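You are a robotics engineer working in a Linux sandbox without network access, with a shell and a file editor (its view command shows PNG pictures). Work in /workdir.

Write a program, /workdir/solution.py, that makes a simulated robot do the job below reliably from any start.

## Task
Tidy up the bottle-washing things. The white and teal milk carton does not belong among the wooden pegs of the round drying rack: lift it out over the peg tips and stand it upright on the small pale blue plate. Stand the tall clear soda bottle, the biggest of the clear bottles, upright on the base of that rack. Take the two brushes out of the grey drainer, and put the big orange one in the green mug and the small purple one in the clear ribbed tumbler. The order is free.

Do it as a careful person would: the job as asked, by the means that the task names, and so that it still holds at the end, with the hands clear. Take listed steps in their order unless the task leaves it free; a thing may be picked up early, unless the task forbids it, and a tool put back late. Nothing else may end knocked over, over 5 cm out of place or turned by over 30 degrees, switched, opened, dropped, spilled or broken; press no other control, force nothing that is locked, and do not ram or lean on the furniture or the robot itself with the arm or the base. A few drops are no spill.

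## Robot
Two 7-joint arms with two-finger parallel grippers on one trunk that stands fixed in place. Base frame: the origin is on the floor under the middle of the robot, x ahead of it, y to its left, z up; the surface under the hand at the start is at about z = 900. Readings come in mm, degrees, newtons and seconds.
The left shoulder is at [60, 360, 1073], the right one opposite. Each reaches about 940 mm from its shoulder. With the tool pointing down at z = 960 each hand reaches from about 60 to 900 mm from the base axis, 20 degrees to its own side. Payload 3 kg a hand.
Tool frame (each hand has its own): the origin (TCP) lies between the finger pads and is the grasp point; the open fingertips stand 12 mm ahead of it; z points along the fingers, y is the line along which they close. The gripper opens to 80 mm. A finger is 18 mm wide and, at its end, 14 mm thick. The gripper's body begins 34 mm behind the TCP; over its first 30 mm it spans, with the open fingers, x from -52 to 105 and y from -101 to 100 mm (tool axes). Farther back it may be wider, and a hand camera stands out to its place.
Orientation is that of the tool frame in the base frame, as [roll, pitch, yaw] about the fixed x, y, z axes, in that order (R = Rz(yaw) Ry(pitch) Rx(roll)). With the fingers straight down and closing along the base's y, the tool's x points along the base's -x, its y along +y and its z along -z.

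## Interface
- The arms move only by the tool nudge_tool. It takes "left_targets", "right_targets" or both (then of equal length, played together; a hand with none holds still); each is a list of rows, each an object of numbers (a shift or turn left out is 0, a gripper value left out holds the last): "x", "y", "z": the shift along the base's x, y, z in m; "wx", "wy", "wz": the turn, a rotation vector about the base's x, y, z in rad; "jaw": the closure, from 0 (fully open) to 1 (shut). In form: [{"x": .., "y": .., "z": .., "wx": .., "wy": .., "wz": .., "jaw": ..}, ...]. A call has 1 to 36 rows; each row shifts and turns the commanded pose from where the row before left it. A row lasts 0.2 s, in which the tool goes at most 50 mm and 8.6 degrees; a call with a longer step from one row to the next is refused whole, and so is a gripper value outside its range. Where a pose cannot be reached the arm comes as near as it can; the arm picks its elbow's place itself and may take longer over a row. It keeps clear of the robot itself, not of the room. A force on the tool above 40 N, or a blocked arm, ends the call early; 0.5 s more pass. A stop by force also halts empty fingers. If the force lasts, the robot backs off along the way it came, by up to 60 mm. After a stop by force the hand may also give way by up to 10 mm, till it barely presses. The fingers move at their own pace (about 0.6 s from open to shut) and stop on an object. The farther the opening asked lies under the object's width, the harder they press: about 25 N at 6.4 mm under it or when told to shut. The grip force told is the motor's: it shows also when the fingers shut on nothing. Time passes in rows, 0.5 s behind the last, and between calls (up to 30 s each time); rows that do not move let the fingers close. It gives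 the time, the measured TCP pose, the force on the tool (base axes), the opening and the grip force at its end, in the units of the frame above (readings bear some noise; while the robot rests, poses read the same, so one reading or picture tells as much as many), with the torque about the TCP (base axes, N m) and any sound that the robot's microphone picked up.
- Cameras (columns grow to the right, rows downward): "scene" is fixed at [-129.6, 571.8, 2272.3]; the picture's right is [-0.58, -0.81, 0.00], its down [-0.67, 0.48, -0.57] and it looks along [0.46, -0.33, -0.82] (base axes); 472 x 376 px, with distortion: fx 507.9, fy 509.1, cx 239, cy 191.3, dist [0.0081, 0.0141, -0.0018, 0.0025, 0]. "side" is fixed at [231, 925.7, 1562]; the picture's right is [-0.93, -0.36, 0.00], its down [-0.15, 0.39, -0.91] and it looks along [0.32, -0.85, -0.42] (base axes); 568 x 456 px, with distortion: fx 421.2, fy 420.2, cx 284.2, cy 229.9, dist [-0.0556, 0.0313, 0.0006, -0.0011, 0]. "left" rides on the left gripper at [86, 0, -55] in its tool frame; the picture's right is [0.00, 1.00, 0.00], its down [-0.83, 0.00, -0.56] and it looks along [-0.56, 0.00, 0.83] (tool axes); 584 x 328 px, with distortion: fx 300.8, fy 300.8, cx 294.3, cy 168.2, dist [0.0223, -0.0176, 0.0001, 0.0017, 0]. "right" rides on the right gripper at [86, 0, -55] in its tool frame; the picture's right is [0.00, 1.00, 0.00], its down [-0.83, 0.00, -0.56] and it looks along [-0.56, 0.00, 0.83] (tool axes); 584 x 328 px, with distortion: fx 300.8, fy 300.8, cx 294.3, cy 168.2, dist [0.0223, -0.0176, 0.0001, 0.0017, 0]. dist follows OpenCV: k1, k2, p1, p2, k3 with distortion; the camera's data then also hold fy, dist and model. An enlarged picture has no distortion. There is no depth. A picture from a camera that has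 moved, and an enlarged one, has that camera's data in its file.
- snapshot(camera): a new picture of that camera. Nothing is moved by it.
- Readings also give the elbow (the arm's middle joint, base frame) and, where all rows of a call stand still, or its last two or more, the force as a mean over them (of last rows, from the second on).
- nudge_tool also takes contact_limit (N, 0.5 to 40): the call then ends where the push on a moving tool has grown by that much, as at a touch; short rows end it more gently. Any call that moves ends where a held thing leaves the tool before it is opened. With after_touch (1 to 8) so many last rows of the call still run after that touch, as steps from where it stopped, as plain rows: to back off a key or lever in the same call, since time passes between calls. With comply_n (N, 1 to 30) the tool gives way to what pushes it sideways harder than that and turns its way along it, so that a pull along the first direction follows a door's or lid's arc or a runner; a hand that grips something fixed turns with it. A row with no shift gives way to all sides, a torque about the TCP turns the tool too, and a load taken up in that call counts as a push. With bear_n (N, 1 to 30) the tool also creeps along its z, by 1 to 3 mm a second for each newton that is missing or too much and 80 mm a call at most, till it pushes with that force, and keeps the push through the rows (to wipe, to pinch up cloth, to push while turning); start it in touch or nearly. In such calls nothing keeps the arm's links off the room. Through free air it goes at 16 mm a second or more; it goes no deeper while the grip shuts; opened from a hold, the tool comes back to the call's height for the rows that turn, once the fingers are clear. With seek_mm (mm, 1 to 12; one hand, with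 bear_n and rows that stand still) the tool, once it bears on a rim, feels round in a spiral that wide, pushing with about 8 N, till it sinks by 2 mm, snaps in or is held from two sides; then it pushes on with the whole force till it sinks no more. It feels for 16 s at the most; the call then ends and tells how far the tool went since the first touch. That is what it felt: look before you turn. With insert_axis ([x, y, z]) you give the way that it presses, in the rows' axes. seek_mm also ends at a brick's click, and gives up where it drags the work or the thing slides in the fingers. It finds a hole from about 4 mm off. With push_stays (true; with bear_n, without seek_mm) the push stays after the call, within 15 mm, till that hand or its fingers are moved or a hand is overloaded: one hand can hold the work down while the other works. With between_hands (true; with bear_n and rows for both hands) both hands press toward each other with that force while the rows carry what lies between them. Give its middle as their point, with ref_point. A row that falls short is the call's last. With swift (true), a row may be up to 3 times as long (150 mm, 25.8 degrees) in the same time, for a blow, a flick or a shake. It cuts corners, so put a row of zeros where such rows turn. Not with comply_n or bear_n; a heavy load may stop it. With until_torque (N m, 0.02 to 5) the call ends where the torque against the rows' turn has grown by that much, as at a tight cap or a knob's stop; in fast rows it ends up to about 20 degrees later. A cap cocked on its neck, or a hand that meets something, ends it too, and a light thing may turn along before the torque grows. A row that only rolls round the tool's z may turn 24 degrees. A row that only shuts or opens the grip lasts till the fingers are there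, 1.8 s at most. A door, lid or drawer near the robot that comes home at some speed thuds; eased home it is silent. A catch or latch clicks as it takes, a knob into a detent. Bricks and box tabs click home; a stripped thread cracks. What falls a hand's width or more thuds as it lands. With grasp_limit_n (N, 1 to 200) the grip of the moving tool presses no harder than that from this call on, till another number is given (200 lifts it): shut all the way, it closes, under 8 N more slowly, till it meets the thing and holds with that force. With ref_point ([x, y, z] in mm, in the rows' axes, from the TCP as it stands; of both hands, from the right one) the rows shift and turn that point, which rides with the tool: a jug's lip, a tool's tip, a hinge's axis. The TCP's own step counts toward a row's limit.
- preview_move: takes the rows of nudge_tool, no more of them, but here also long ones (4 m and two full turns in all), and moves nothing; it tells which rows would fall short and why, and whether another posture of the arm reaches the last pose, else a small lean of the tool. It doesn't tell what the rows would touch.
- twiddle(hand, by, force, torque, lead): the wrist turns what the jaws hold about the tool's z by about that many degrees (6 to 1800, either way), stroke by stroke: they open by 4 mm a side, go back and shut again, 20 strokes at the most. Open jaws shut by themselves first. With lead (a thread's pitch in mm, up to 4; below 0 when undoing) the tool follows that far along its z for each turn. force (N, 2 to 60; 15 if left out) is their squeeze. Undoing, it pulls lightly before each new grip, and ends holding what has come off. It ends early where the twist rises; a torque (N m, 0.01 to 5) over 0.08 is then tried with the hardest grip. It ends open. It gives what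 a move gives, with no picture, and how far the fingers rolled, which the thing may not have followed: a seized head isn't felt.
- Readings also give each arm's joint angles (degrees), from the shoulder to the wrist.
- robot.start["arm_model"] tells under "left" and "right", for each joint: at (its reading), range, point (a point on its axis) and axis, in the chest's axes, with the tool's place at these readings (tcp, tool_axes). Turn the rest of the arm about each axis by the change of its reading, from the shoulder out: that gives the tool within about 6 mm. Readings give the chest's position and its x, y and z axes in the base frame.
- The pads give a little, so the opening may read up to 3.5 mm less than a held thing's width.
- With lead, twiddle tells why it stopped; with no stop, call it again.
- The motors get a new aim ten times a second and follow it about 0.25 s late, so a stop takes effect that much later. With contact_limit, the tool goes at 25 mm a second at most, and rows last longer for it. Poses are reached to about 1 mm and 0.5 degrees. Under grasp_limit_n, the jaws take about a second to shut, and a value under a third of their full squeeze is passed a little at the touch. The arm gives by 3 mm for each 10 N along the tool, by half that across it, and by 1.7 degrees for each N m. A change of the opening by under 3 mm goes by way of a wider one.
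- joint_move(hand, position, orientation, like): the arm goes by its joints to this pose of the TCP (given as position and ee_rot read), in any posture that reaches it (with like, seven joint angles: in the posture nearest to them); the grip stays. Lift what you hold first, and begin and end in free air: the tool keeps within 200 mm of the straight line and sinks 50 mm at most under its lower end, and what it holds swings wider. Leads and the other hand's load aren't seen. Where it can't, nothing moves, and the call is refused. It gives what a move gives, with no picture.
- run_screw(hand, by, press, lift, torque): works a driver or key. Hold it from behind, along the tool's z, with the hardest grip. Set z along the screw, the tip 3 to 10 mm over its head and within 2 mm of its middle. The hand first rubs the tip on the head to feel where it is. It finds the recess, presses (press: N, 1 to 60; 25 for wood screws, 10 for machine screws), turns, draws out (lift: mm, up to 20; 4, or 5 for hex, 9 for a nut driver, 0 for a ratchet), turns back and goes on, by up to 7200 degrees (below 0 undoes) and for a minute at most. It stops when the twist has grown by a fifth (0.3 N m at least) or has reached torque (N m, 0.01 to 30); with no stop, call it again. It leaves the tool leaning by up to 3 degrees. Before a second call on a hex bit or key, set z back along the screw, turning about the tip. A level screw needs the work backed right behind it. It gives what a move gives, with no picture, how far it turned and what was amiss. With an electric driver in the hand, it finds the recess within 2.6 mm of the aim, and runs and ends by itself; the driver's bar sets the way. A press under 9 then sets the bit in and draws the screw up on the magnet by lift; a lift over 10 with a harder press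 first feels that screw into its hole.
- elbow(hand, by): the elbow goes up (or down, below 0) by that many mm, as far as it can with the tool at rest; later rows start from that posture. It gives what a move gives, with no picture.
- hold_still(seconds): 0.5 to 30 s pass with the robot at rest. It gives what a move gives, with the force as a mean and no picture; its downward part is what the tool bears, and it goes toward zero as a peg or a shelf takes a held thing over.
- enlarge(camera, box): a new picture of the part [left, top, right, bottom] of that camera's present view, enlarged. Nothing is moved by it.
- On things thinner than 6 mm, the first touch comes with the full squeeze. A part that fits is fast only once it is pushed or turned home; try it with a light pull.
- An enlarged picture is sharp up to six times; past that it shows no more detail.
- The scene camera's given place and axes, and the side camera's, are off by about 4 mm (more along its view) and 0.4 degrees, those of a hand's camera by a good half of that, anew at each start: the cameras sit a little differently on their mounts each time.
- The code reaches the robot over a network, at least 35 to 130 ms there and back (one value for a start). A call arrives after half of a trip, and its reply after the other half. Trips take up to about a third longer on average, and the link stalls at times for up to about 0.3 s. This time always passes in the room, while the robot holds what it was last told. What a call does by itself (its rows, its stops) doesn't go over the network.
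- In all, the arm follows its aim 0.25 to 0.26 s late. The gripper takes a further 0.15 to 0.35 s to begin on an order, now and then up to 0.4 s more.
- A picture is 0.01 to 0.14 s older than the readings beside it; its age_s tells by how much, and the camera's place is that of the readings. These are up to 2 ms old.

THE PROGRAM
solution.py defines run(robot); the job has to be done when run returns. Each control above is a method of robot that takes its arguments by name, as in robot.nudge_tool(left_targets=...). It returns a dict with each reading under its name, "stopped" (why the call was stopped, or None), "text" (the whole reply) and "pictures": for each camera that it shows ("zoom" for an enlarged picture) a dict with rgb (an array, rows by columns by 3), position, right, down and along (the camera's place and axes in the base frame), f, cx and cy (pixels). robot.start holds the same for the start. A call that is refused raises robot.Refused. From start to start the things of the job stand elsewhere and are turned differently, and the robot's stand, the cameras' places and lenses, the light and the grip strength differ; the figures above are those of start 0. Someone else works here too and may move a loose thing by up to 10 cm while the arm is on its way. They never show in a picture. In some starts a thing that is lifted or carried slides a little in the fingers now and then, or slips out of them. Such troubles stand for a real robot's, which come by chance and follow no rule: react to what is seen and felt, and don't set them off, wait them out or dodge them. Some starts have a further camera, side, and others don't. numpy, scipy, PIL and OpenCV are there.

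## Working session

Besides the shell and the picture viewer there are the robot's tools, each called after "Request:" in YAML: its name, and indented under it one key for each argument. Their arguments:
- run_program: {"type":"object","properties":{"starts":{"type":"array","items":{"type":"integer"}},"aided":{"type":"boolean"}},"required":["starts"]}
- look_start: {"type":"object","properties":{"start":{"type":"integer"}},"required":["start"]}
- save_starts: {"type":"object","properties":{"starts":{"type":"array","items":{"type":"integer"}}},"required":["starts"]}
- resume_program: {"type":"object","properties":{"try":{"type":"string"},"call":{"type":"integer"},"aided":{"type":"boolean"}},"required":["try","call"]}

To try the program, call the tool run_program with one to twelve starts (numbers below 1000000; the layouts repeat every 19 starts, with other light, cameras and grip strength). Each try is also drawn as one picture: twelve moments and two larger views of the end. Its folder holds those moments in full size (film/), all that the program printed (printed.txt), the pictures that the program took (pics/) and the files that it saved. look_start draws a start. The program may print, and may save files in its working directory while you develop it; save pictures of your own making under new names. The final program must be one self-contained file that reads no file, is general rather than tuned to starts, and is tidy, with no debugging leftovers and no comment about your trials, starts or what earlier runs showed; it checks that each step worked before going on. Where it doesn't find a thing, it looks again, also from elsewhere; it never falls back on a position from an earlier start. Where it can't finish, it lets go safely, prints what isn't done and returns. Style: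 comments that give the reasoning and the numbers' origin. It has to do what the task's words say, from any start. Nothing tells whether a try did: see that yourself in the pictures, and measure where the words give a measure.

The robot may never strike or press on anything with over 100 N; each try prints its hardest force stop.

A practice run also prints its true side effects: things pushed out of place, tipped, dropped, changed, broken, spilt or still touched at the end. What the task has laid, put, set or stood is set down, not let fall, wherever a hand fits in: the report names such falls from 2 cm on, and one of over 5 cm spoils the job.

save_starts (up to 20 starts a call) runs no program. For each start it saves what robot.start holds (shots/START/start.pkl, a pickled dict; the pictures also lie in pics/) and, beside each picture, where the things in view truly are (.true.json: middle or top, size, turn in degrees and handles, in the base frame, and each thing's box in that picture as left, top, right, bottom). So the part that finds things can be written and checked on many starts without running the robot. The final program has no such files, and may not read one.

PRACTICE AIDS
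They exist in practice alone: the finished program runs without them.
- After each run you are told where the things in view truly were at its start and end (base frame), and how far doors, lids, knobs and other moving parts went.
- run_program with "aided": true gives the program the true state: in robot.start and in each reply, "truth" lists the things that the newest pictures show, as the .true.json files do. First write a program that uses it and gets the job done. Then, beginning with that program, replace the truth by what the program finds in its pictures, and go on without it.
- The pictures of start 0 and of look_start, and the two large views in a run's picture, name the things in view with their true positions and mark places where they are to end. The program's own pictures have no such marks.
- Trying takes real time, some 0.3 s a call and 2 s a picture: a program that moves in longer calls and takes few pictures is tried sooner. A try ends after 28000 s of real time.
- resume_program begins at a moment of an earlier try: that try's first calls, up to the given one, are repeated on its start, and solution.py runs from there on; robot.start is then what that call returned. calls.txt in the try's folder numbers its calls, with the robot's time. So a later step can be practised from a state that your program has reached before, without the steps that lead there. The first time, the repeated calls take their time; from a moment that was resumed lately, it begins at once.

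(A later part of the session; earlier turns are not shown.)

Request:
run_program:
  starts: [301,302,303,304,305,306,307,308,309,310,311,312]

```text
start 301: the program ran to its end; ended at 606 s after 312 calls; force stops 0; side effects: none; picture: runs/023_start301/film.png
truly, at the start (base frame, mm): milk carton middle [600.0, -100.0, 1017.0], turned -37.0 degrees; dessert plate middle [518.0, 272.0, 909.0], turned 11.0 degrees; soda bottle middle [386.0, -433.0, 1012.0], turned 149.0 degrees; bottle drying rack middle [600.0, -100.0, 1000.0], turned -90.0 degrees; bottle brush middle [884.0, 425.0, 1020.0], turned -90.0 degrees; green plastic mug middle [892.0, 13.0, 959.0], turned 90.0 degrees; teat brush middle [864.0, 440.0, 990.0], turned -90.0 degrees; ribbed tumbler middle [940.0, 77.0, 968.0], turned -90.0 degrees; blue baby bottle teat middle [680.0, -345.0, 1061.0], turned -90.0 degrees
truly, at the end (base frame, mm): milk carton middle [516.0, 269.0, 1002.0], turned -10.0 degrees; dessert plate middle [515.0, 264.0, 909.0], turned 18.0 degrees; soda bottle middle [598.0, -102.0, 1034.0], turned -170.0 degrees; bottle drying rack middle [600.0, -101.0, 1000.0], turned -90.0 degrees; bottle brush middle [865.0, -23.0, 1014.0], turned -90.0 degrees; green plastic mug middle [892.0, 13.0, 959.0], turned 90.0 degrees; teat brush middle [925.0, 80.0, 988.0], turned -87.0 degrees; ribbed tumbler middle [940.0, 77.0, 968.0], turned -90.0 degrees
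truly, parts that move: dish soap bottle pump slides from 0 (shut) to 14 (open) mm: -0 at the start, -0 to -0 on the way, -0 at the end; bottle warmer dial turns from 0 (shut) to 110 (open) degrees: 0 at the start, 0 to 0 on the way, 0 at the end; kitchen tap spout turns from 0 (shut) to 75 (open) degrees: 0 at the start, 0 to 0 on the way, 0 at the end; kitchen tap lever turns from 0 (shut) to 28 (open) degrees: -0 at the start, -0 to -0 on the way, -0 at the end; steam steriliser lid turns from 0 (shut) to 88 (open) degrees: -0 at the start, -0 to -0 on the way, -0 at the end; steam steriliser start button slides from 0 (shut) to 3 (open) mm: -0 at the start, -0 to -0 on the way, -0 at the end
All four things are in their places.

start 302: the program ran to its end; ended at 644 s after 344 calls; force stops 0; side effects: none; picture: runs/023_start302/film.png
truly, at the start (base frame, mm): milk carton middle [500.0, -100.0, 1017.0], turned -37.0 degrees; dessert plate middle [411.0, 121.0, 909.0], turned -109.0 degrees; soda bottle middle [391.0, -300.0, 1012.0], turned 127.0 degrees; bottle drying rack middle [500.0, -100.0, 1000.0], turned -90.0 degrees; bottle brush middle [784.0, 425.0, 1020.0], turned -90.0 degrees; green plastic mug middle [792.0, 12.0, 959.0], turned 90.0 degrees; teat brush middle [764.0, 440.0, 990.0], turned -90.0 degrees; ribbed tumbler middle [684.0, 88.0, 968.0], turned -66.0 degrees; blue baby bottle teat middle [580.0, -345.0, 1061.0], turned -90.0 degrees; dish soap bottle pump middle [817.0, 278.0, 1164.0], slid to -0.0 (shut 0.0, open 14.0); pink baby bottle teat middle [575.0, -435.0, 1061.0], turned -90.0 degrees
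truly, at the end (base frame, mm): milk carton middle [408.0, 117.0, 1000.0], turned -30.0 degrees; dessert plate middle [409.0, 116.0, 909.0], turned -103.0 degrees; soda bottle middle [498.0, -98.0, 1034.0], turned 147.0 degrees; bottle drying rack middle [500.0, -99.0, 1000.0], turned -91.0 degrees; bottle brush middle [778.0, -36.0, 1014.0], turned -108.0 degrees; green plastic mug middle [792.0, 12.0, 959.0], turned 90.0 degrees; teat brush middle [686.0, 100.0, 986.0], turned -73.0 degrees; ribbed tumbler middle [684.0, 88.0, 968.0], turned -66.0 degrees; pink baby bottle teat middle [575.0, -435.0, 1061.0], turned -90.0 degrees; blue baby bottle teat middle [580.0, -345.0, 1061.0], turned -90.0 degrees; steam steriliser lid middle [684.0, -620.0, 1152.0], turned to -0.0 degrees (shut 0.0, open 88.0)
truly, parts that move: dish soap bottle pump slides from 0 (shut) to 14 (open) mm: -0 at the start, -0 to -0 on the way, -0 at the end; steam steriliser lid turns from 0 (shut) to 88 (open) degrees: -0 at the start, -0 to -0 on the way, -0 at the end; kitchen tap spout turns from 0 (shut) to 75 (open) degrees: 0 at the start, 0 to 0 on the way, 0 at the end; kitchen tap lever turns from 0 (shut) to 28 (open) degrees: -0 at the start, -0 to -0 on the way, -0 at the end; bottle warmer dial turns from 0 (shut) to 110 (open) degrees: 0 at the start, 0 to 0 on the way, 0 at the end
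Trouble with the milk carton: the fingers met something on the way to the milk carton.
All four things are in their places.

start 303: the program ran to its end; ended at 616 s after 320 calls; force stops 0; side effects: none; picture: runs/023_start303/film.png
truly, at the start (base frame, mm): milk carton middle [550.0, -150.0, 1017.0], turned -37.0 degrees; dessert plate middle [469.0, 122.0, 909.0], turned -171.0 degrees; soda bottle middle [444.0, -345.0, 1012.0], turned 21.0 degrees; bottle drying rack middle [550.0, -150.0, 1000.0], turned -90.0 degrees; bottle brush middle [834.0, 375.0, 1020.0], turned -90.0 degrees; green plastic mug middle [842.0, -38.0, 959.0], turned 90.0 degrees; teat brush middle [814.0, 390.0, 990.0], turned -90.0 degrees; ribbed tumbler middle [890.0, 27.0, 968.0], turned -90.0 degrees; blue baby bottle teat middle [630.0, -395.0, 1061.0], turned -90.0 degrees
truly, at the end (base frame, mm): milk carton middle [468.0, 125.0, 1000.0], turned 49.0 degrees; dessert plate middle [469.0, 125.0, 909.0], turned -167.0 degrees; soda bottle middle [548.0, -152.0, 1034.0], turned 42.0 degrees; bottle drying rack middle [550.0, -151.0, 1000.0], turned -90.0 degrees; bottle brush middle [810.0, -63.0, 1014.0], turned -107.0 degrees; green plastic mug middle [842.0, -38.0, 959.0], turned 90.0 degrees; teat brush middle [883.0, 37.0, 986.0], turned -96.0 degrees; ribbed tumbler middle [890.0, 27.0, 968.0], turned -90.0 degrees; pink baby bottle teat middle [625.0, -485.0, 1061.0], turned -90.0 degrees; blue baby bottle teat middle [630.0, -395.0, 1061.0], turned -90.0 degrees
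truly, parts that move: dish soap bottle pump slides from 0 (shut) to 14 (open) mm: -0 at the start, -0 to -0 on the way, -0 at the end; bottle warmer dial turns from 0 (shut) to 110 (open) degrees: 0 at the start, 0 to 0 on the way, 0 at the end; kitchen tap spout turns from 0 (shut) to 75 (open) degrees: 0 at the start, 0 to 0 on the way, 0 at the end; kitchen tap lever turns from 0 (shut) to 28 (open) degrees: -0 at the start, -0 to -0 on the way, -0 at the end; steam steriliser lid turns from 0 (shut) to 88 (open) degrees: -0 at the start, -0 to -0 on the way, -0 at the end
All four things are in their places.

start 304: the program ran to its end; ended at 707 s after 370 calls; force stops 0; side effects: none; picture: runs/023_start304/film.png
truly, at the start (base frame, mm): milk carton middle [500.0, -100.0, 1017.0], turned -37.0 degrees; dessert plate middle [361.0, 142.0, 909.0], turned 83.0 degrees; soda bottle middle [404.0, -438.0, 1012.0], turned 84.0 degrees; bottle drying rack middle [500.0, -100.0, 1000.0], turned -90.0 degrees; bottle brush middle [784.0, 425.0, 1020.0], turned -90.0 degrees; green plastic mug middle [792.0, 12.0, 959.0], turned 90.0 degrees; teat brush middle [764.0, 440.0, 990.0], turned -90.0 degrees; ribbed tumbler middle [840.0, 77.0, 968.0], turned -90.0 degrees
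truly, at the end (base frame, mm): milk carton middle [359.0, 146.0, 1000.0], turned -120.0 degrees; dessert plate middle [360.0, 146.0, 909.0], turned 89.0 degrees; soda bottle middle [492.0, -96.0, 1034.0], turned 157.0 degrees; bottle drying rack middle [494.0, -101.0, 1000.0], turned -91.0 degrees; bottle brush middle [764.0, -20.0, 1014.0], turned -97.0 degrees; green plastic mug middle [792.0, 12.0, 959.0], turned 90.0 degrees; teat brush middle [838.0, 89.0, 986.0], turned -90.0 degrees; ribbed tumbler middle [840.0, 77.0, 968.0], turned -90.0 degrees; pink baby bottle teat middle [575.0, -435.0, 1061.0], turned -90.0 degrees; blue baby bottle teat middle [580.0, -345.0, 1061.0], turned -90.0 degrees; steam steriliser lid middle [684.0, -620.0, 1152.0], turned to -0.0 degrees (shut 0.0, open 88.0)
truly, parts that move: steam steriliser lid turns from 0 (shut) to 88 (open) degrees: -0 at the start, -0 to -0 on the way, -0 at the end; dish soap bottle pump slides from 0 (shut) to 14 (open) mm: -0 at the start, -0 to -0 on the way, -0 at the end; bottle warmer dial turns from 0 (shut) to 110 (open) degrees: 0 at the start, 0 to 0 on the way, 0 at the end; kitchen tap spout turns from 0 (shut) to 75 (open) degrees: 0 at the start, 0 to 0 on the way, 0 at the end; kitchen tap lever turns from 0 (shut) to 28 (open) degrees: -0 at the start, -0 to -0 on the way, -0 at the end
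Trouble with the milk carton: the milk carton is not between the fingers.
Trouble with the milk carton: the milk carton is not between the fingers.
All four things are in their places.

start 305: the program ran to its end; ended at 653 s after 315 calls; force stops 0; side effects: none; picture: runs/023_start305/film.png
truly, at the start (base frame, mm): milk carton middle [500.0, -100.0, 1017.0], turned -37.0 degrees; dessert plate middle [414.0, 244.0, 909.0], turned -63.0 degrees; soda bottle middle [279.0, -314.0, 1012.0], turned 171.0 degrees; bottle drying rack middle [500.0, -100.0, 1000.0], turned -90.0 degrees; bottle brush middle [784.0, 425.0, 1020.0], turned -90.0 degrees; green plastic mug middle [792.0, 13.0, 959.0], turned 90.0 degrees; teat brush middle [764.0, 440.0, 990.0], turned -90.0 degrees; ribbed tumbler middle [683.0, 21.0, 968.0], turned 143.0 degrees; dish soap bottle pump middle [817.0, 278.0, 1164.0], slid to -0.0 (shut 0.0, open 14.0)
truly, at the end (base frame, mm): milk carton middle [410.0, 245.0, 1004.0], turned -19.0 degrees; dessert plate middle [409.0, 243.0, 909.0], turned -60.0 degrees; soda bottle middle [494.0, -107.0, 1034.0], turned -158.0 degrees; bottle drying rack middle [496.0, -100.0, 1000.0], turned -93.0 degrees; bottle brush middle [777.0, -35.0, 1014.0], turned -132.0 degrees; green plastic mug middle [792.0, 13.0, 959.0], turned 90.0 degrees; teat brush middle [671.0, 20.0, 987.0], turned -169.0 degrees; ribbed tumbler middle [683.0, 21.0, 968.0], turned 143.0 degrees; pink baby bottle teat middle [575.0, -435.0, 1061.0], turned -90.0 degrees; blue baby bottle teat middle [580.0, -345.0, 1061.0], turned -90.0 degrees; steam steriliser lid middle [684.0, -620.0, 1152.0], turned to -0.0 degrees (shut 0.0, open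 88.0)
truly, parts that move: dish soap bottle pump slides from 0 (shut) to 14 (open) mm: -0 at the start, -0 to -0 on the way, -0 at the end; steam steriliser lid turns from 0 (shut) to 88 (open) degrees: -0 at the start, -0 to -0 on the way, -0 at the end; bottle warmer dial turns from 0 (shut) to 110 (open) degrees: 0 at the start, 0 to 0 on the way, 0 at the end; kitchen tap spout turns from 0 (shut) to 75 (open) degrees: 0 at the start, 0 to 0 on the way, 0 at the end; kitchen tap lever turns from 0 (shut) to 28 (open) degrees: -0 at the start, -0 to -0 on the way, -0 at the end
All four things are in their places.

start 306: the program did not end by itself; ended at 23 s after 25 calls; force stops 0; side effects: none; picture: runs/023_start306/film.png
truly, at the start (base frame, mm): milk carton middle [600.0, -150.0, 1017.0], turned -37.0 degrees; dessert plate middle [463.0, 118.0, 909.0], turned -156.0 degrees; soda bottle middle [501.0, -377.0, 1012.0], turned -73.0 degrees; bottle drying rack middle [600.0, -150.0, 1000.0], turned -90.0 degrees; bottle brush middle [884.0, 375.0, 1020.0], turned -90.0 degrees; green plastic mug middle [892.0, -37.0, 959.0], turned 90.0 degrees; teat brush middle [864.0, 390.0, 990.0], turned -90.0 degrees; ribbed tumbler middle [758.0, -82.0, 968.0], turned 77.0 degrees; dish soap bottle pump middle [917.0, 228.0, 1164.0], slid to -0.0 (shut 0.0, open 14.0)
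truly, at the end (base frame, mm): milk carton middle [600.0, -150.0, 1017.0], turned -37.0 degrees; dessert plate middle [463.0, 118.0, 909.0], turned -156.0 degrees; soda bottle middle [501.0, -377.0, 1012.0], turned -73.0 degrees; bottle drying rack middle [600.0, -150.0, 1000.0], turned -90.0 degrees; bottle brush middle [884.0, 375.0, 1020.0], turned -90.0 degrees; green plastic mug middle [892.0, -37.0, 959.0], turned 90.0 degrees; teat brush middle [864.0, 390.0, 990.0], turned -90.0 degrees; ribbed tumbler middle [758.0, -82.0, 968.0], turned 77.0 degrees; blue baby bottle teat middle [680.0, -395.0, 1061.0], turned -90.0 degrees
truly, parts that move: dish soap bottle pump slides from 0 (shut) to 14 (open) mm: -0 at the start, -0 to -0 on the way, -0 at the end

start 307: the program ran to its end; ended at 600 s after 315 calls; force stops 0; side effects: none; picture: runs/023_start307/film.png
truly, at the start (base frame, mm): milk carton middle [550.0, -150.0, 1017.0], turned -37.0 degrees; dessert plate middle [442.0, 139.0, 909.0], turned 63.0 degrees; soda bottle middle [350.0, -515.0, 1012.0], turned -63.0 degrees; bottle drying rack middle [550.0, -150.0, 1000.0], turned -90.0 degrees; bottle brush middle [834.0, 375.0, 1020.0], turned -90.0 degrees; green plastic mug middle [842.0, -38.0, 959.0], turned 90.0 degrees; teat brush middle [814.0, 390.0, 990.0], turned -90.0 degrees; ribbed tumbler middle [743.0, 38.0, 968.0], turned 91.0 degrees
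truly, at the end (base frame, mm): milk carton middle [443.0, 139.0, 1000.0], turned 49.0 degrees; dessert plate middle [443.0, 138.0, 909.0], turned 65.0 degrees; soda bottle middle [548.0, -148.0, 1034.0], turned -24.0 degrees; bottle drying rack middle [550.0, -150.0, 1000.0], turned -90.0 degrees; bottle brush middle [814.0, -72.0, 1014.0], turned -138.0 degrees; green plastic mug middle [842.0, -38.0, 959.0], turned 90.0 degrees; teat brush middle [742.0, 51.0, 987.0], turned -83.0 degrees; ribbed tumbler middle [743.0, 38.0, 968.0], turned 91.0 degrees; pink baby bottle teat middle [625.0, -485.0, 1061.0], turned -90.0 degrees; blue baby bottle teat middle [630.0, -395.0, 1061.0], turned -90.0 degrees
truly, parts that move: dish soap bottle pump slides from 0 (shut) to 14 (open) mm: -0 at the start, -0 to -0 on the way, -0 at the end; bottle warmer dial turns from 0 (shut) to 110 (open) degrees: 0 at the start, 0 to 0 on the way, 0 at the end; kitchen tap spout turns from 0 (shut) to 75 (open) degrees: 0 at the start, 0 to 0 on the way, 0 at the end; kitchen tap lever turns from 0 (shut) to 28 (open) degrees: -0 at the start, -0 to -0 on the way, -0 at the end; steam steriliser lid turns from 0 (shut) to 88 (open) degrees: -0 at the start, -0 to -0 on the way, -0 at the end; steam steriliser start button slides from 0 (shut) to 3 (open) mm: -0 at the start, -0 to -0 on the way, -0 at the end
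All four things are in their places.

start 308: the program ran to its end; ended at 612 s after 314 calls; force stops 0; side effects: none; picture: runs/023_start308/film.png
truly, at the start (base frame, mm): milk carton middle [500.0, -200.0, 1017.0], turned -37.0 degrees; dessert plate middle [414.0, 80.0, 909.0], turned 28.0 degrees; soda bottle middle [301.0, -349.0, 1012.0], turned -98.0 degrees; bottle drying rack middle [500.0, -200.0, 1000.0], turned -90.0 degrees; bottle brush middle [784.0, 325.0, 1020.0], turned -90.0 degrees; green plastic mug middle [792.0, -87.0, 959.0], turned 90.0 degrees; teat brush middle [764.0, 340.0, 990.0], turned -90.0 degrees; ribbed tumbler middle [608.0, -20.0, 968.0], turned 152.0 degrees; blue baby bottle teat middle [580.0, -445.0, 1061.0], turned -90.0 degrees; dish soap bottle pump middle [817.0, 178.0, 1164.0], slid to -0.0 (shut 0.0, open 14.0); pink baby bottle teat middle [575.0, -535.0, 1061.0], turned -90.0 degrees
truly, at the end (base frame, mm): milk carton middle [411.0, 84.0, 1000.0], turned 49.0 degrees; dessert plate middle [412.0, 84.0, 909.0], turned 36.0 degrees; soda bottle middle [502.0, -196.0, 1034.0], turned 11.0 degrees; bottle drying rack middle [501.0, -199.0, 1000.0], turned -90.0 degrees; bottle brush middle [765.0, -123.0, 1014.0], turned -105.0 degrees; green plastic mug middle [792.0, -87.0, 959.0], turned 90.0 degrees; teat brush middle [608.0, -32.0, 987.0], turned -93.0 degrees; ribbed tumbler middle [608.0, -20.0, 968.0], turned 152.0 degrees; blue baby bottle teat middle [580.0, -445.0, 1061.0], turned -90.0 degrees; pink baby bottle teat middle [575.0, -535.0, 1061.0], turned -90.0 degrees
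truly, parts that move: dish soap bottle pump slides from 0 (shut) to 14 (open) mm: -0 at the start, -0 to -0 on the way, -0 at the end; bottle warmer dial turns from 0 (shut) to 110 (open) degrees: 0 at the start, 0 to 0 on the way, 0 at the end; kitchen tap spout turns from 0 (shut) to 75 (open) degrees: 0 at the start, 0 to 0 on the way, 0 at the end; kitchen tap lever turns from 0 (shut) to 28 (open) degrees: -0 at the start, -0 to -0 on the way, -0 at the end; steam steriliser lid turns from 0 (shut) to 88 (open) degrees: -0 at the start, -0 to -0 on the way, -0 at the end
All four things are in their places.

start 309: the program ran to its end; ended at 638 s after 319 calls; force stops 2, the hardest at 40 N; side effects: none; picture: runs/023_start309/film.png
truly, at the start (base frame, mm): milk carton middle [500.0, -200.0, 1017.0], turned -37.0 degrees; dessert plate middle [413.0, 119.0, 909.0], turned -111.0 degrees; soda bottle middle [424.0, -562.0, 1012.0], turned -42.0 degrees; bottle drying rack middle [500.0, -200.0, 1000.0], turned -90.0 degrees; bottle brush middle [784.0, 325.0, 1020.0], turned -90.0 degrees; green plastic mug middle [792.0, -87.0, 959.0], turned 90.0 degrees; teat brush middle [764.0, 340.0, 990.0], turned -90.0 degrees; ribbed tumbler middle [696.0, 43.0, 968.0], turned 29.0 degrees; dish soap bottle pump middle [817.0, 178.0, 1164.0], slid to -0.0 (shut 0.0, open 14.0)
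truly, at the end (base frame, mm): milk carton middle [411.0, 121.0, 1000.0], turned 49.0 degrees; dessert plate middle [411.0, 121.0, 909.0], turned -101.0 degrees; soda bottle middle [498.0, -199.0, 1034.0], turned 8.0 degrees; bottle drying rack middle [500.0, -201.0, 1000.0], turned -90.0 degrees; bottle brush middle [764.0, -122.0, 1014.0], turned -105.0 degrees; green plastic mug middle [792.0, -87.0, 959.0], turned 90.0 degrees; teat brush middle [701.0, 54.0, 987.0], turned -56.0 degrees; ribbed tumbler middle [696.0, 43.0, 968.0], turned 29.0 degrees; blue baby bottle teat middle [580.0, -445.0, 1061.0], turned -90.0 degrees; pink baby bottle teat middle [575.0, -535.0, 1061.0], turned -90.0 degrees
truly, parts that move: dish soap bottle pump slides from 0 (shut) to 14 (open) mm: -0 at the start, -0 to -0 on the way, -0 at the end; bottle warmer dial turns from 0 (shut) to 110 (open) degrees: 0 at the start, 0 to 0 on the way, 0 at the end; kitchen tap spout turns from 0 (shut) to 75 (open) degrees: 0 at the start, 0 to 0 on the way, 0 at the end; kitchen tap lever turns from 0 (shut) to 28 (open) degrees: -0 at the start, -0 to -0 on the way, -0 at the end; steam steriliser lid turns from 0 (shut) to 88 (open) degrees: -0 at the start, -0 to -0 on the way, -0 at the end
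All four things are in their places.

start 310: the program ran to its end; ended at 891 s after 502 calls; force stops 0; side effects: milk carton tipped; milk carton was dropped, not set down; picture: runs/023_start310/film.png
truly, at the start (base frame, mm): milk carton middle [550.0, -150.0, 1017.0], turned -37.0 degrees; dessert plate middle [420.0, 156.0, 909.0], turned 74.0 degrees; soda bottle middle [385.0, -477.0, 1012.0], turned -127.0 degrees; bottle drying rack middle [550.0, -150.0, 1000.0], turned -90.0 degrees; bottle brush middle [834.0, 375.0, 1020.0], turned -90.0 degrees; green plastic mug middle [842.0, -37.0, 959.0], turned 90.0 degrees; teat brush middle [814.0, 390.0, 990.0], turned -90.0 degrees; ribbed tumbler middle [776.0, 90.0, 968.0], turned -47.0 degrees; blue baby bottle teat middle [630.0, -395.0, 1061.0], turned -90.0 degrees
truly, at the end (base frame, mm): milk carton middle [781.0, -261.0, 946.0], turned 96.0 degrees; dessert plate middle [420.0, 156.0, 909.0], turned 74.0 degrees; soda bottle middle [529.0, -150.0, 1034.0], turned -84.0 degrees; bottle drying rack middle [531.0, -151.0, 1000.0], turned -96.0 degrees; bottle brush middle [812.0, -78.0, 1014.0], turned -87.0 degrees; green plastic mug middle [840.0, -40.0, 959.0], turned 85.0 degrees; teat brush middle [779.0, 100.0, 986.0], turned -88.0 degrees; ribbed tumbler middle [776.0, 90.0, 968.0], turned -47.0 degrees; pink baby bottle teat middle [625.0, -485.0, 1061.0], turned -90.0 degrees; blue baby bottle teat middle [630.0, -395.0, 1061.0], turned -90.0 degrees
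truly, parts that move: dish soap bottle pump slides from 0 (shut) to 14 (open) mm: -0 at the start, -0 to -0 on the way, -0 at the end; bottle warmer dial turns from 0 (shut) to 110 (open) degrees: 0 at the start, 0 to 0 on the way, 0 at the end; kitchen tap spout turns from 0 (shut) to 75 (open) degrees: 0 at the start, 0 to 0 on the way, 0 at the end; kitchen tap lever turns from 0 (shut) to 28 (open) degrees: -0 at the start, -0 to -0 on the way, -0 at the end; steam steriliser lid turns from 0 (shut) to 88 (open) degrees: -0 at the start, -0 to -0 on the way, -0 at the end; steam steriliser start button slides from 0 (shut) to 3 (open) mm: -0 at the start, -0 to -0 on the way, -0 at the end
Trouble with the milk carton: the fingers met something on the way to the milk carton.
Trouble with the milk carton: the fingers met something on the way to the milk carton.
Trouble with the milk carton: the milk carton is not between the fingers.
Trouble with the milk carton: the milk carton is no longer where it was seen.
Trouble with the milk carton: the milk carton is not between the fingers.
Trouble with the milk carton: the milk carton is no longer where it was seen.
Trouble with the milk carton: the milk carton is no longer where it was seen.
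Trouble with the milk carton: the milk carton is no longer where it was seen.
Not done: the milk carton has not come to the plate.

start 311: the program ran to its end; ended at 655 s after 315 calls; force stops 0; side effects: none; picture: runs/023_start311/film.png
truly, at the start (base frame, mm): milk carton middle [550.0, -150.0, 1017.0], turned -37.0 degrees; dessert plate middle [479.0, 140.0, 909.0], turned -98.0 degrees; soda bottle middle [341.0, -397.0, 1012.0], turned 21.0 degrees; bottle drying rack middle [550.0, -150.0, 1000.0], turned -90.0 degrees; bottle brush middle [834.0, 375.0, 1020.0], turned -90.0 degrees; green plastic mug middle [842.0, -37.0, 959.0], turned 90.0 degrees; teat brush middle [814.0, 390.0, 990.0], turned -90.0 degrees; ribbed tumbler middle [890.0, 27.0, 968.0], turned -90.0 degrees; blue baby bottle teat middle [630.0, -395.0, 1061.0], turned -90.0 degrees; pink baby bottle teat middle [625.0, -485.0, 1061.0], turned -90.0 degrees; dish soap bottle pump middle [867.0, 228.0, 1164.0], slid to -0.0 (shut 0.0, open 14.0)
truly, at the end (base frame, mm): milk carton middle [478.0, 141.0, 1000.0], turned 49.0 degrees; dessert plate middle [477.0, 141.0, 909.0], turned -90.0 degrees; soda bottle middle [549.0, -150.0, 1034.0], turned 60.0 degrees; bottle drying rack middle [550.0, -150.0, 1000.0], turned -90.0 degrees; bottle brush middle [813.0, -69.0, 1015.0], turned -106.0 degrees; green plastic mug middle [842.0, -37.0, 959.0], turned 90.0 degrees; teat brush middle [878.0, 31.0, 987.0], turned -75.0 degrees; ribbed tumbler middle [890.0, 27.0, 968.0], turned -90.0 degrees; pink baby bottle teat middle [625.0, -485.0, 1061.0], turned -90.0 degrees; blue baby bottle teat middle [630.0, -395.0, 1061.0], turned -90.0 degrees
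truly, parts that move: dish soap bottle pump slides from 0 (shut) to 14 (open) mm: -0 at the start, -0 to -0 on the way, -0 at the end; bottle warmer dial turns from 0 (shut) to 110 (open) degrees: 0 at the start, 0 to 0 on the way, 0 at the end; kitchen tap spout turns from 0 (shut) to 75 (open) degrees: 0 at the start, 0 to 0 on the way, 0 at the end; kitchen tap lever turns from 0 (shut) to 28 (open) degrees: -0 at the start, -0 to -0 on the way, -0 at the end; steam steriliser lid turns from 0 (shut) to 88 (open) degrees: -0 at the start, -0 to -0 on the way, -0 at the end
All four things are in their places.

start 312: the program ran to its end; ended at 630 s after 315 calls; force stops 0; side effects: none; picture: runs/023_start312/film.png
truly, at the start (base frame, mm): milk carton middle [550.0, -150.0, 1017.0], turned -37.0 degrees; dessert plate middle [402.0, 71.0, 909.0], turned -77.0 degrees; soda bottle middle [343.0, -473.0, 1012.0], turned 52.0 degrees; bottle drying rack middle [550.0, -150.0, 1000.0], turned -90.0 degrees; bottle brush middle [834.0, 375.0, 1020.0], turned -90.0 degrees; green plastic mug middle [842.0, -38.0, 959.0], turned 90.0 degrees; teat brush middle [814.0, 390.0, 990.0], turned -90.0 degrees; ribbed tumbler middle [890.0, 27.0, 968.0], turned -90.0 degrees
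truly, at the end (base frame, mm): milk carton middle [393.0, 67.0, 1000.0], turned 51.0 degrees; dessert plate middle [393.0, 67.0, 909.0], turned -72.0 degrees; soda bottle middle [551.0, -150.0, 1034.0], turned 93.0 degrees; bottle drying rack middle [550.0, -151.0, 1000.0], turned -90.0 degrees; bottle brush middle [813.0, -70.0, 1014.0], turned -104.0 degrees; green plastic mug middle [842.0, -37.0, 959.0], turned 90.0 degrees; teat brush middle [878.0, 32.0, 987.0], turned -75.0 degrees; ribbed tumbler middle [890.0, 27.0, 968.0], turned -90.0 degrees; pink baby bottle teat middle [625.0, -485.0, 1061.0], turned -90.0 degrees; blue baby bottle teat middle [630.0, -395.0, 1061.0], turned -90.0 degrees
truly, parts that move: dish soap bottle pump slides from 0 (shut) to 14 (open) mm: -0 at the start, -0 to -0 on the way, -0 at the end; bottle warmer dial turns from 0 (shut) to 110 (open) degrees: 0 at the start, 0 to 0 on the way, 0 at the end; kitchen tap spout turns from 0 (shut) to 75 (open) degrees: 0 at the start, 0 to 0 on the way, 0 at the end; kitchen tap lever turns from 0 (shut) to 28 (open) degrees: -0 at the start, -0 to -0 on the way, -0 at the end; steam steriliser lid turns from 0 (shut) to 88 (open) degrees: -0 at the start, -0 to -0 on the way, -0 at the end; steam steriliser start button slides from 0 (shut) to 3 (open) mm: -0 at the start, -0 to -0 on the way, -0 at the end
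All four things are in their places.
```

```bash
cd /workdir && ls -la runs/023_start306 runs/023_start306/pics; cat runs/023_start306/printed.txt; cat runs/023_start306/calls.txt | cut -c1-200; free -m; nproc
```

```text
runs/023_start306:
total 1260
drwxr-xr-x   4 agent agent    4096 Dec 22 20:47 .
drwxr-xr-x 119 agent agent    4096 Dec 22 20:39 ..
-rw-r--r--   1 agent agent     512 Jan  1  1970 calls.txt
drwxr-xr-x   2 agent agent    4096 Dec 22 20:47 film
-rw-r--r--   1 agent agent 1191757 Jan  1  1970 film.png
drwxr-xr-x   2 agent agent    4096 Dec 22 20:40 pics
-rw-r--r--   1 agent agent       0 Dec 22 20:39 printed.txt
-rw-r--r--   1 agent agent   74637 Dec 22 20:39 solution.py

runs/023_start306/pics:
total 2844
drwxr-xr-x 2 agent agent   4096 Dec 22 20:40 .
drwxr-xr-x 4 agent agent   4096 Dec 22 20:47 ..
-rw-r--r-- 1 agent agent    270 Jan  1  1970 000_left.json
-rw-r--r-- 1 agent agent 243830 Jan  1  1970 000_left.png
-rw-r--r-- 1 agent agent    273 Jan  1  1970 000_right.json
-rw-r--r-- 1 agent agent 244703 Jan  1  1970 000_right.png
-rw-r--r-- 1 agent agent    274 Jan  1  1970 000_scene.json
-rw-r--r-- 1 agent agent 258668 Jan  1  1970 000_scene.png
-rw-r--r-- 1 agent agent    276 Jan  1  1970 000_side.json
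-rw-r--r-- 1 agent agent 365398 Jan  1  1970 000_side.png
-rw-r--r-- 1 agent agent    270 Jan  1  1970 008_left.json
-rw-r--r-- 1 agent agent 231093 Jan  1  1970 008_left.png
-rw-r--r-- 1 agent agent    275 Jan  1  1970 012_right.json
-rw-r--r-- 1 agent agent 246288 Jan  1  1970 012_right.png
-rw-r--r-- 1 agent agent    273 Jan  1  1970 015_right.json
-rw-r--r-- 1 agent agent 235749 Jan  1  1970 015_right.png
-rw-r--r-- 1 agent agent    272 Jan  1  1970 018_left.json
-rw-r--r-- 1 agent agent 255829 Jan  1  1970 018_left.png
-rw-r--r-- 1 agent agent    275 Jan  1  1970 022_left.json
-rw-r--r-- 1 agent agent 256266 Jan  1  1970 022_left.png
-rw-r--r-- 1 agent agent    275 Jan  1  1970 026_right.json
-rw-r--r-- 1 agent agent 269216 Jan  1  1970 026_right.png
-rw-r--r-- 1 agent agent    271 Jan  1  1970 029_left.json
-rw-r--r-- 1 agent agent 226661 Jan  1  1970 029_left.png
1 0.3 s preview_move
2 2.7 s nudge_tool
3 3.0 s preview_move
4 5.4 s nudge_tool
5 5.6 s preview_move
6 8.0 s nudge_tool
7 8.1 s snapshot
8 8.3 s preview_move
9 10.5 s nudge_tool
10 10.6 s snapshot
11 10.8 s preview_move
12 13.0 s nudge_tool
13 13.1 s snapshot
14 13.3 s preview_move
15 15.4 s nudge_tool
16 15.5 s snapshot
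17 15.7 s preview_move
18 17.9 s nudge_tool
19 18.0 s snapshot
20 18.2 s preview_move
21 21.0 s nudge_tool
22 21.1 s snapshot
23 21.3 s preview_move
24 23.3 s nudge_tool
25 23.4 s snapshot
               total        used        free      shared  buff/cache   available
Mem:            3984         359        3538          13         320        3624
Swap:              0           0           0
2
```

```bash
cd /workdir && head -40 runs/023_start307/calls.txt | cut -c1-160; echo; head -40 runs/021_start207/calls.txt | cut -c1-160
```

```text
1 0.2 s preview_move
2 2.5 s nudge_tool
3 2.7 s preview_move
4 5.5 s nudge_tool
5 6.9 s joint_move
6 7.0 s preview_move
7 9.4 s nudge_tool
8 9.4 s snapshot
9 9.6 s preview_move
10 11.8 s nudge_tool
11 11.8 s snapshot
12 12.0 s preview_move
13 14.2 s nudge_tool
14 14.2 s snapshot
15 14.4 s preview_move
16 16.5 s nudge_tool
17 16.6 s snapshot
18 16.7 s preview_move
19 18.9 s nudge_tool
20 18.9 s snapshot
21 19.1 s preview_move
22 21.9 s nudge_tool
23 21.9 s snapshot
24 22.0 s preview_move
25 24.0 s nudge_tool
26 24.0 s snapshot
27 54.1 s preview_move
28 56.9 s nudge_tool
29 56.9 s enlarge
30 57.5 s preview_move
31 59.6 s nudge_tool
32 59.7 s enlarge
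33 60.4 s preview_move
34 62.5 s nudge_tool
35 62.6 s enlarge
36 63.0 s preview_move
37 65.4 s nudge_tool
38 65.4 s enlarge
39 67.4 s preview_move
40 69.4 s nudge_tool

1 0.2 s preview_move
2 2.4 s nudge_tool
3 2.5 s preview_move
4 5.0 s nudge_tool
5 5.2 s preview_move
6 7.5 s nudge_tool
7 7.6 s snapshot
8 7.8 s preview_move
9 9.9 s nudge_tool
10 10.0 s snapshot
11 10.2 s preview_move
12 12.3 s nudge_tool
13 12.4 s snapshot
14 12.6 s preview_move
15 14.8 s nudge_tool
16 14.8 s snapshot
17 15.0 s preview_move
18 17.1 s nudge_tool
19 17.2 s snapshot
20 17.3 s preview_move
21 20.1 s nudge_tool
22 20.1 s snapshot
23 20.3 s preview_move
24 22.3 s nudge_tool
25 22.3 s snapshot
26 52.4 s preview_move
27 55.4 s nudge_tool
28 55.4 s enlarge
29 56.1 s preview_move
30 57.8 s nudge_tool
31 57.9 s enlarge
32 58.9 s preview_move
33 61.3 s nudge_tool
34 61.4 s enlarge
35 62.0 s preview_move
36 64.4 s nudge_tool
37 64.5 s enlarge
38 67.5 s preview_move
39 69.2 s nudge_tool
40 69.8 s preview_move
```

View /workdir/runs/023_start310/film.png

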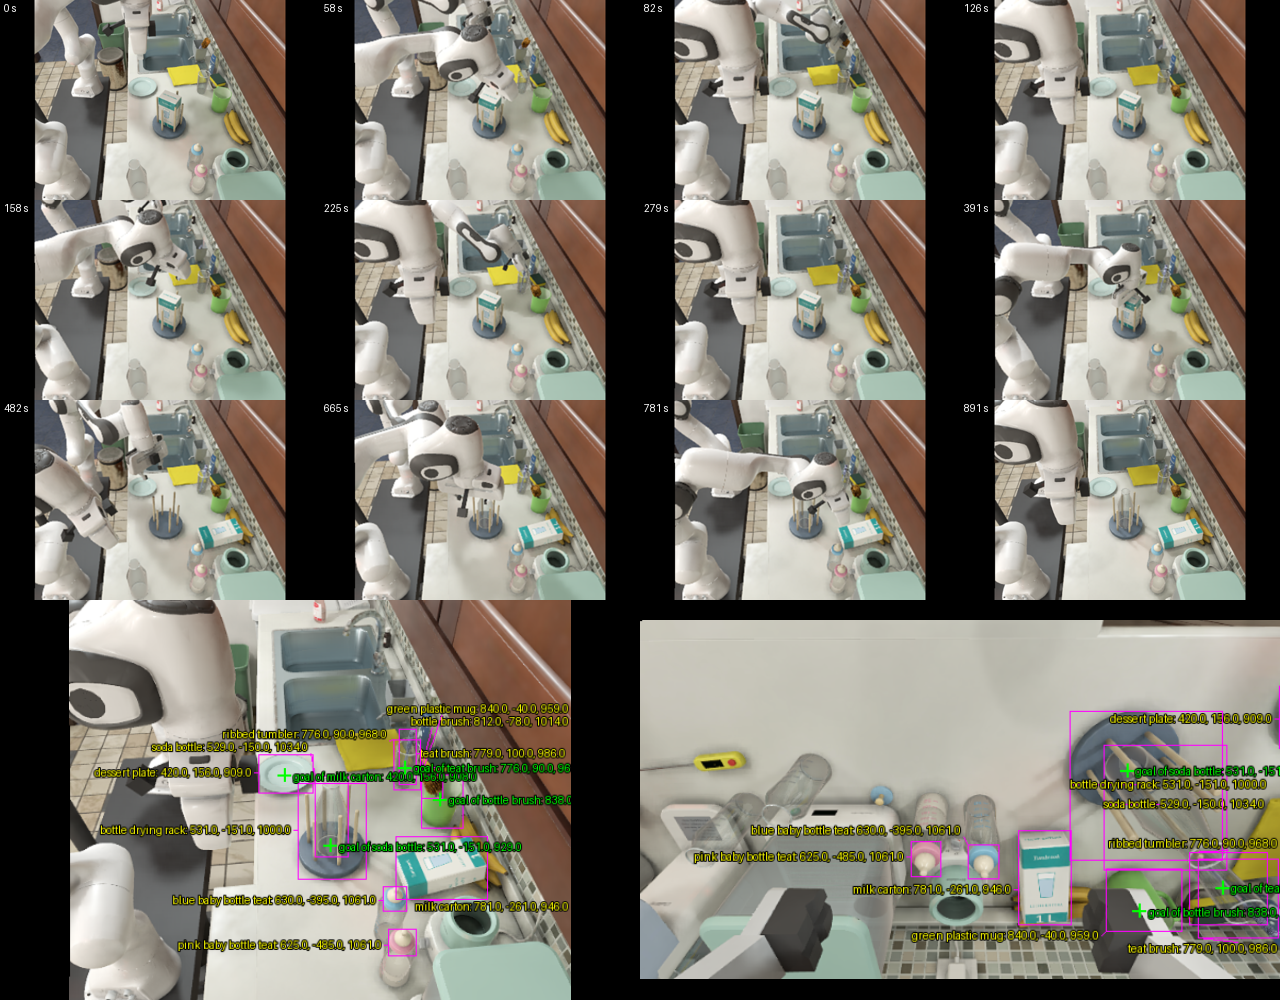

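```bash
cd /workdir && cat dev_wrap.py; cat mkd.sh lg.sh la.sh tr.sh dl.sh show.py; ls
```

```text
# ---- development wrapper: logs, saves views
import pickle, time as _time, traceback
NAMES={'drying rack':'bottle drying rack','plate':'dessert plate','mug':'green plastic mug','tumbler':'ribbed tumbler','milk carton':'milk carton','soda bottle':'soda bottle','orange brush':'bottle brush','purple brush':'teat brush'}
TR={}; CNT=[0,0,0.]
HELP=False
class Spy:
    def __init__(s,r): s.r=r; s.start=r.start; s.Refused=r.Refused; s.upd(r.start)
    def upd(s,x):
        for t in x.get('truth') or []:
            o=TR.get(t['name'])
            if o and 'tilt' in t and (np.linalg.norm(np.array(o['centre'])-t['centre'])>4 or abs(o['tilt']-t['tilt'])>2): print('      true',t['name'],np.int32(t['centre']),int(t['yaw']),t['tilt'])
            TR[t['name']]=t
    def __getattr__(s,n):
        f=getattr(s.r,n)
        def g(**k):
            x=f(**k); CNT[0]+=1; s.upd(x); CNT[2]=x.get('time',CNT[2])
            if n in('nudge_tool','joint_move'):
                h=k.get('hand') or [a for a in k if 'targets' in a][0][:-8]
                R=Rotation.from_euler('xyz',x[h+'_ee_rot'],degrees=True).as_matrix()
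                print('   ',CNT[0],n[0],h[0],'t%.0f'%x['time'],np.int32(x[h+'_position']),'p%d h%d'%(90-angle_between(R[:,2],-UP),heading_of(R[:,2]-R[:,0])),'F',np.round(x[h+'_ft_force']).astype(int),'w',x[h+'_gripper_width'],'q',np.int32(x[h+'_joint angles']),(x['stopped'] or '')[20:70],x.get('heard') or '')
            if n=='preview_move' and any('short' in a for a in x): print('   ',CNT[0],'SHORT',x['text'][:300])
            return x
        return g
_vi=View.__init__
def _init(s,p,w=None):
    _vi(s,p,w); s.pic=dict(p,white=s.white)
View.__init__=_init
def _err(th,p):
    t=TR.get(NAMES[th.name])
    if p is None: return 'none',99
    m=place(p)+axis(p)*th.height/2
    if not t: return f'at {np.int32(m)} tilt {tilt(p):.0f}',0
    e=m-t['centre']+(direction(t['yaw'])*19 if th.name=='mug' else 0)
    return f'err {e.round().astype(int)} tilt {tilt(p):.0f}/{t["tilt"]}',np.linalg.norm(e)
def _wrap(th):
    f=th.search
    def g(views,low,high):
        t0=_time.process_time(); p,q=f(views,low,high); CNT[1]+=1; txt,e=_err(th,p)
        kind='guess' if high[1]-low[1]>600 else 'look'
        print(' ',kind,CNT[1],th.name,'%.2f'%q,txt,'%.1fs'%(_time.process_time()-t0),'BAD' if kind=='look' and (e>12 or q<th.least_score) else '')
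        if kind=='look' or th.name=='tumbler' or CNT[1]>8: pickle.dump(dict(name=th.name,kind=kind,pics=[v.pic for v in views],low=low,high=high,truth=dict(TR),pose=p,q=q,known={o.name:o.pose for o in th.room.things},wall=th.room.wall,sink=th.room.sink),open('s%02d.pkl'%CNT[1],'wb'))
        return p,q
    th.search=g
_ri=Room.__init__
def _rinit(s):
    _ri(s)
    for th in s.things: _wrap(th)
Room.__init__=_rinit
_mh=Hand.measure_hold
_bm=best_match; LAST=[0]
def best_match(*a,**k):
    r=_bm(*a,**k); LAST[0]=r[1]; return r
def _measure(s,views):
    h0=s.hold; _mh(s,views); CNT[1]+=1
    print('  hold',CNT[1],s.load.name,'%.2f'%LAST[0],'before',_err(s.load,s.pose@h0)[0],'after',_err(s.load,s.pose@s.hold)[0],'foot shift',np.int32(place(s.hold)-place(h0)))
    pickle.dump(dict(name=s.load.name,kind='hold',pics=[v.pic for v in views],tool=s.pose,hold=h0,truth=dict(TR),pose=s.pose@s.hold,q=LAST[0]),open('s%02d.pkl'%CNT[1],'wb'))
Hand.measure_hold=_measure
_cf=Hand.confirm
def _confirm(s,th):
    p=th.pose
    try: _cf(s,th)
    finally: print('  confirm',th.name,'%.2f'%LAST[0],_err(th,p)[0],'->',_err(th,th.pose)[0])
Hand.confirm=_confirm
_run=run
def run(robot):
    try: _run(Spy(robot))
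    except Exception: print('CRASH',traceback.format_exc())
    print(' '*3000)
# usage: mkd.sh "DROP dict" "ONLY list"
cd /workdir; sh mk.sh; echo "DROP=$1; ONLY=$2" >> solution.py; cat dev_drop.py >> solution.py
# usage: lg.sh RUNDIR  (perception lines only)
grep -v '^    [0-9]* [nj] ' /workdir/runs/$1/printed.txt | sed 's/  */ /g' | cut -c1-200
sed 's/  */ /g; s/\[ /[/g' /workdir/runs/$1/printed.txt | cut -c1-190
# trouble lines of runs
for d in /workdir/runs/$1; do echo "== $(basename $d)"; grep -h -i 'BAD\|trouble\|CRASH\|SHORT\|met some\|withdraw\|not done\|All four\|thud' $d/printed.txt | sed 's/  */ /g' | cut -c1-170; done
# compact log after the first drop: dl.sh 'GLOB' NLINES
for d in /workdir/runs/$1; do echo "== $(basename $d)"; sh /workdir/lg.sh $(basename $d) | sed -n '/DROP/,$p' | grep -v '^ *true\|look.* mug\|look.* tumbler\|look.* rack\|look.* plate\|^ *$' | sed 's/Trouble with the [a-z]* [a-z]*/T/; s/ brush//g; s/ [0-9.]*s *\(BAD\)*$//; s/SHORT.*(row [0-9]*://; s/before.*after//; s/ err//; s/ tilt//; s/ ->.*//; s/foot shift.*//' | cut -c1-60 | head -${2:-30} | tr '\n' '|'; echo; done
import sys,glob
from lib_dev import ld,mont
exec(''.join(open(f).read() for f in sorted(glob.glob('/workdir/src/p[0-3]*.py'))))
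def draw(d,pose=None):
    th=[t for t in Room().things if t.name==d['name']][0]; ims=[]
    pose=d['pose'] if pose is None else pose
    for p in d['pics']:
        v=View(p); im=v.rgb.copy()
        if pose is not None:
            for w,(k,pts,_,wt) in th.marks((pose[:3,:3].T@(v.eye-place(pose)))[None]):
                pts=pts.reshape(-1,3); wt=np.broadcast_to(wt,(1,len(pts)))[0]
                u,x,s=v.pixels((transform(pose,pts)-v.eye)@v.projection.T)
                for a,b,c in zip(u,x,s*wt):
                    if c and w>0: cv2.circle(im,(int(a),int(b)),1,(255,0,0) if k not in COLOURS else (0,0,255),-1)
        ims.append(im[::-1,::-1])
    return ims
if __name__=='__main__':
    ims=[]
    for a in sys.argv[1:]:
        r,n=a.split(':'); ims+=draw(ld(f'/workdir/runs/{r}/s{int(n):02d}.pkl'))
    mont(ims,3 if len(ims)>4 or len(ims)==3 else 2,scale=0.85 if len(ims)>4 else 1)
aided1.py
aidedlib.py
base0.py
dev_drop.py
dev_survey.py
dev_wrap.py
dl.sh
e1.py
e2.py
e3.py
e4.py
e5.py
e6.py
e7.py
ed.py
ev.py
ev_conf.py
fk.py
la.sh
last.sh
lg.sh
lib_dev.py
mk.sh
mkd.sh
off.py
pics
rp.py
runs
shots
show.py
solution.py
src
src_v13
src_v16
src_v17
src_v21
src_v23
start0
t1.py
t2.py
t3.py
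t4.py
t5.py
t6.py
t_body.py
tr.sh
v
```

```bash
cd /workdir && sed -n 150,290p runs/023_start310/calls.txt | awk '{printf "%s:%s:%s  ", $1,$2,$4} END {print ""}'; ls runs/023_start310/pics | grep png | tr '\n' ' '; ls runs/023_start310/film
```

```text
150:272.9:preview_move  151:276.0:nudge_tool  152:276.6:preview_move  153:278.9:nudge_tool  154:279.6:preview_move  155:282.7:nudge_tool  156:283.0:snapshot  157:285.6:nudge_tool  158:286.7:nudge_tool  159:288.8:nudge_tool  160:290.9:nudge_tool  161:291.6:preview_move  162:294.7:nudge_tool  163:296.2:nudge_tool  164:297.0:preview_move  165:299.3:nudge_tool  166:299.6:enlarge  167:300.7:preview_move  168:304.1:nudge_tool  169:304.3:enlarge  170:305.3:preview_move  171:308.0:nudge_tool  172:308.3:enlarge  173:309.4:preview_move  174:312.1:nudge_tool  175:313.4:enlarge  176:318.8:preview_move  177:322.0:nudge_tool  178:322.6:preview_move  179:325.0:nudge_tool  180:326.1:preview_move  181:330.2:nudge_tool  182:330.7:snapshot  183:332.2:nudge_tool  184:333.4:nudge_tool  185:336.0:nudge_tool  186:338.2:nudge_tool  187:340.4:preview_move  188:344.5:nudge_tool  189:345.7:nudge_tool  190:346.6:preview_move  191:349.0:nudge_tool  192:349.5:enlarge  193:350.5:preview_move  194:353.9:nudge_tool  195:354.2:enlarge  196:355.9:preview_move  197:358.7:nudge_tool  198:358.9:snapshot  199:361.7:preview_move  200:364.3:nudge_tool  201:364.6:enlarge  202:367.2:preview_move  203:370.4:nudge_tool  204:371.2:preview_move  205:373.6:nudge_tool  206:374.9:preview_move  207:379.8:nudge_tool  208:380.3:snapshot  209:384.1:nudge_tool  210:385.3:nudge_tool  211:388.7:nudge_tool  212:390.5:nudge_tool  213:395.5:nudge_tool  214:396.2:preview_move  215:401.1:nudge_tool  216:402.7:nudge_tool  217:405.2:preview_move  218:407.6:nudge_tool  219:407.9:enlarge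  220:408.9:preview_move  221:412.2:nudge_tool  222:412.7:enlarge  223:414.7:preview_move  224:417.5:nudge_tool  225:417.8:enlarge  226:418.8:preview_move  227:421.4:nudge_tool  228:421.7:enlarge  229:429.1:preview_move  230:431.2:nudge_tool  231:431.5:snapshot  232:432.4:preview_move  233:434.8:nudge_tool  234:435.2:snapshot  235:437.1:preview_move  236:440.3:nudge_tool  237:443.4:preview_move  238:446.6:nudge_tool  239:449.2:preview_move  240:452.8:nudge_tool  241:453.0:snapshot  242:454.4:preview_move  243:457.9:nudge_tool  244:458.8:preview_move  245:461.1:nudge_tool  246:461.4:enlarge  247:462.1:preview_move  248:465.5:nudge_tool  249:465.7:enlarge  250:466.9:preview_move  251:469.4:nudge_tool  252:469.7:enlarge  253:470.6:preview_move  254:473.6:nudge_tool  255:473.8:enlarge  256:475.5:preview_move  257:478.3:nudge_tool  258:478.5:snapshot  259:480.1:preview_move  260:482.2:nudge_tool  261:482.7:snapshot  262:484.4:preview_move  263:488.4:nudge_tool  264:489.5:preview_move  265:491.8:nudge_tool  266:493.0:preview_move  267:495.5:nudge_tool  268:495.8:snapshot  269:496.5:preview_move  270:498.8:nudge_tool  271:499.1:snapshot  272:499.6:preview_move  273:501.9:nudge_tool  274:502.1:snapshot  275:502.8:preview_move  276:505.1:nudge_tool  277:505.3:snapshot  278:506.0:preview_move  279:508.3:nudge_tool  280:508.8:snapshot  281:509.4:preview_move  282:512.3:nudge_tool  283:512.6:snapshot  284:513.3:preview_move  285:515.4:nudge_tool  286:515.6:snapshot  287:521.1:preview_move  288:524.5:nudge_tool  289:524.7:enlarge  290:525.5:preview_move  
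000_left.png 000_right.png 000_scene.png 000_side.png 008_left.png 011_right.png 015_right.png 018_left.png 022_left.png 025_right.png 029_left.png 033_zoom.png 037_zoom.png 040_zoom.png 044_zoom.png 052_left.png 066_zoom.png 067_zoom.png 071_zoom.png 072_zoom.png 075_left.png 088_zoom.png 091_zoom.png 095_zoom.png 098_zoom.png 102_zoom.png 105_zoom.png 108_zoom.png 112_zoom.png 121_left.png 133_zoom.png 134_zoom.png 137_zoom.png 138_zoom.png 142_left.png 155_zoom.png 158_zoom.png 161_zoom.png 165_zoom.png 168_zoom.png 171_zoom.png 175_zoom.png 178_zoom.png 186_right.png 197_zoom.png 200_zoom.png 203_zoom.png 207_zoom.png 215_left.png 226_zoom.png 229_zoom.png 232_left.png 235_zoom.png 243_right.png 255_zoom.png 259_zoom.png 262_zoom.png 265_zoom.png 268_left.png 272_right.png 279_right.png 285_zoom.png 288_zoom.png 291_zoom.png 294_zoom.png 297_left.png 301_right.png 308_left.png 311_right.png 314_right.png 317_left.png 321_left.png 324_right.png 327_left.png 330_zoom.png 333_zoom.png 336_left.png 340_right.png 343_zoom.png 346_right.png 353_right.png 369_zoom.png 370_zoom.png 373_zoom.png 374_zoom.png 377_right.png 388_zoom.png 391_zoom.png 394_left.png 397_right.png 401_zoom.png 404_zoom.png 407_zoom.png 410_zoom.png 413_zoom.png 416_zoom.png 419_zoom.png 422_zoom.png 426_zoom.png 429_zoom.png 432_zoom.png 435_zoom.png 438_left.png 441_right.png 448_right.png 460_zoom.png 463_zoom.png 466_zoom.png 469_zoom.png 477_right.png 483_zoom.png 486_zoom.png 489_zoom.png 492_zoom.png 499_right.png 504_zoom.png 508_zoom.png 511_zoom.png 514_zoom.png 521_right.png 527_zoom.png 530_zoom.png 533_zoom.png 536_zoom.png 540_zoom.png 543_zoom.png 546_left.png 549_right.png 00_0s.png
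01_58s.png
02_82s.png
03_126s.png
04_158s.png
05_225s.png
06_279s.png
07_391s.png
08_482s.png
09_665s.png
10_781s.png
11_891s.png
```

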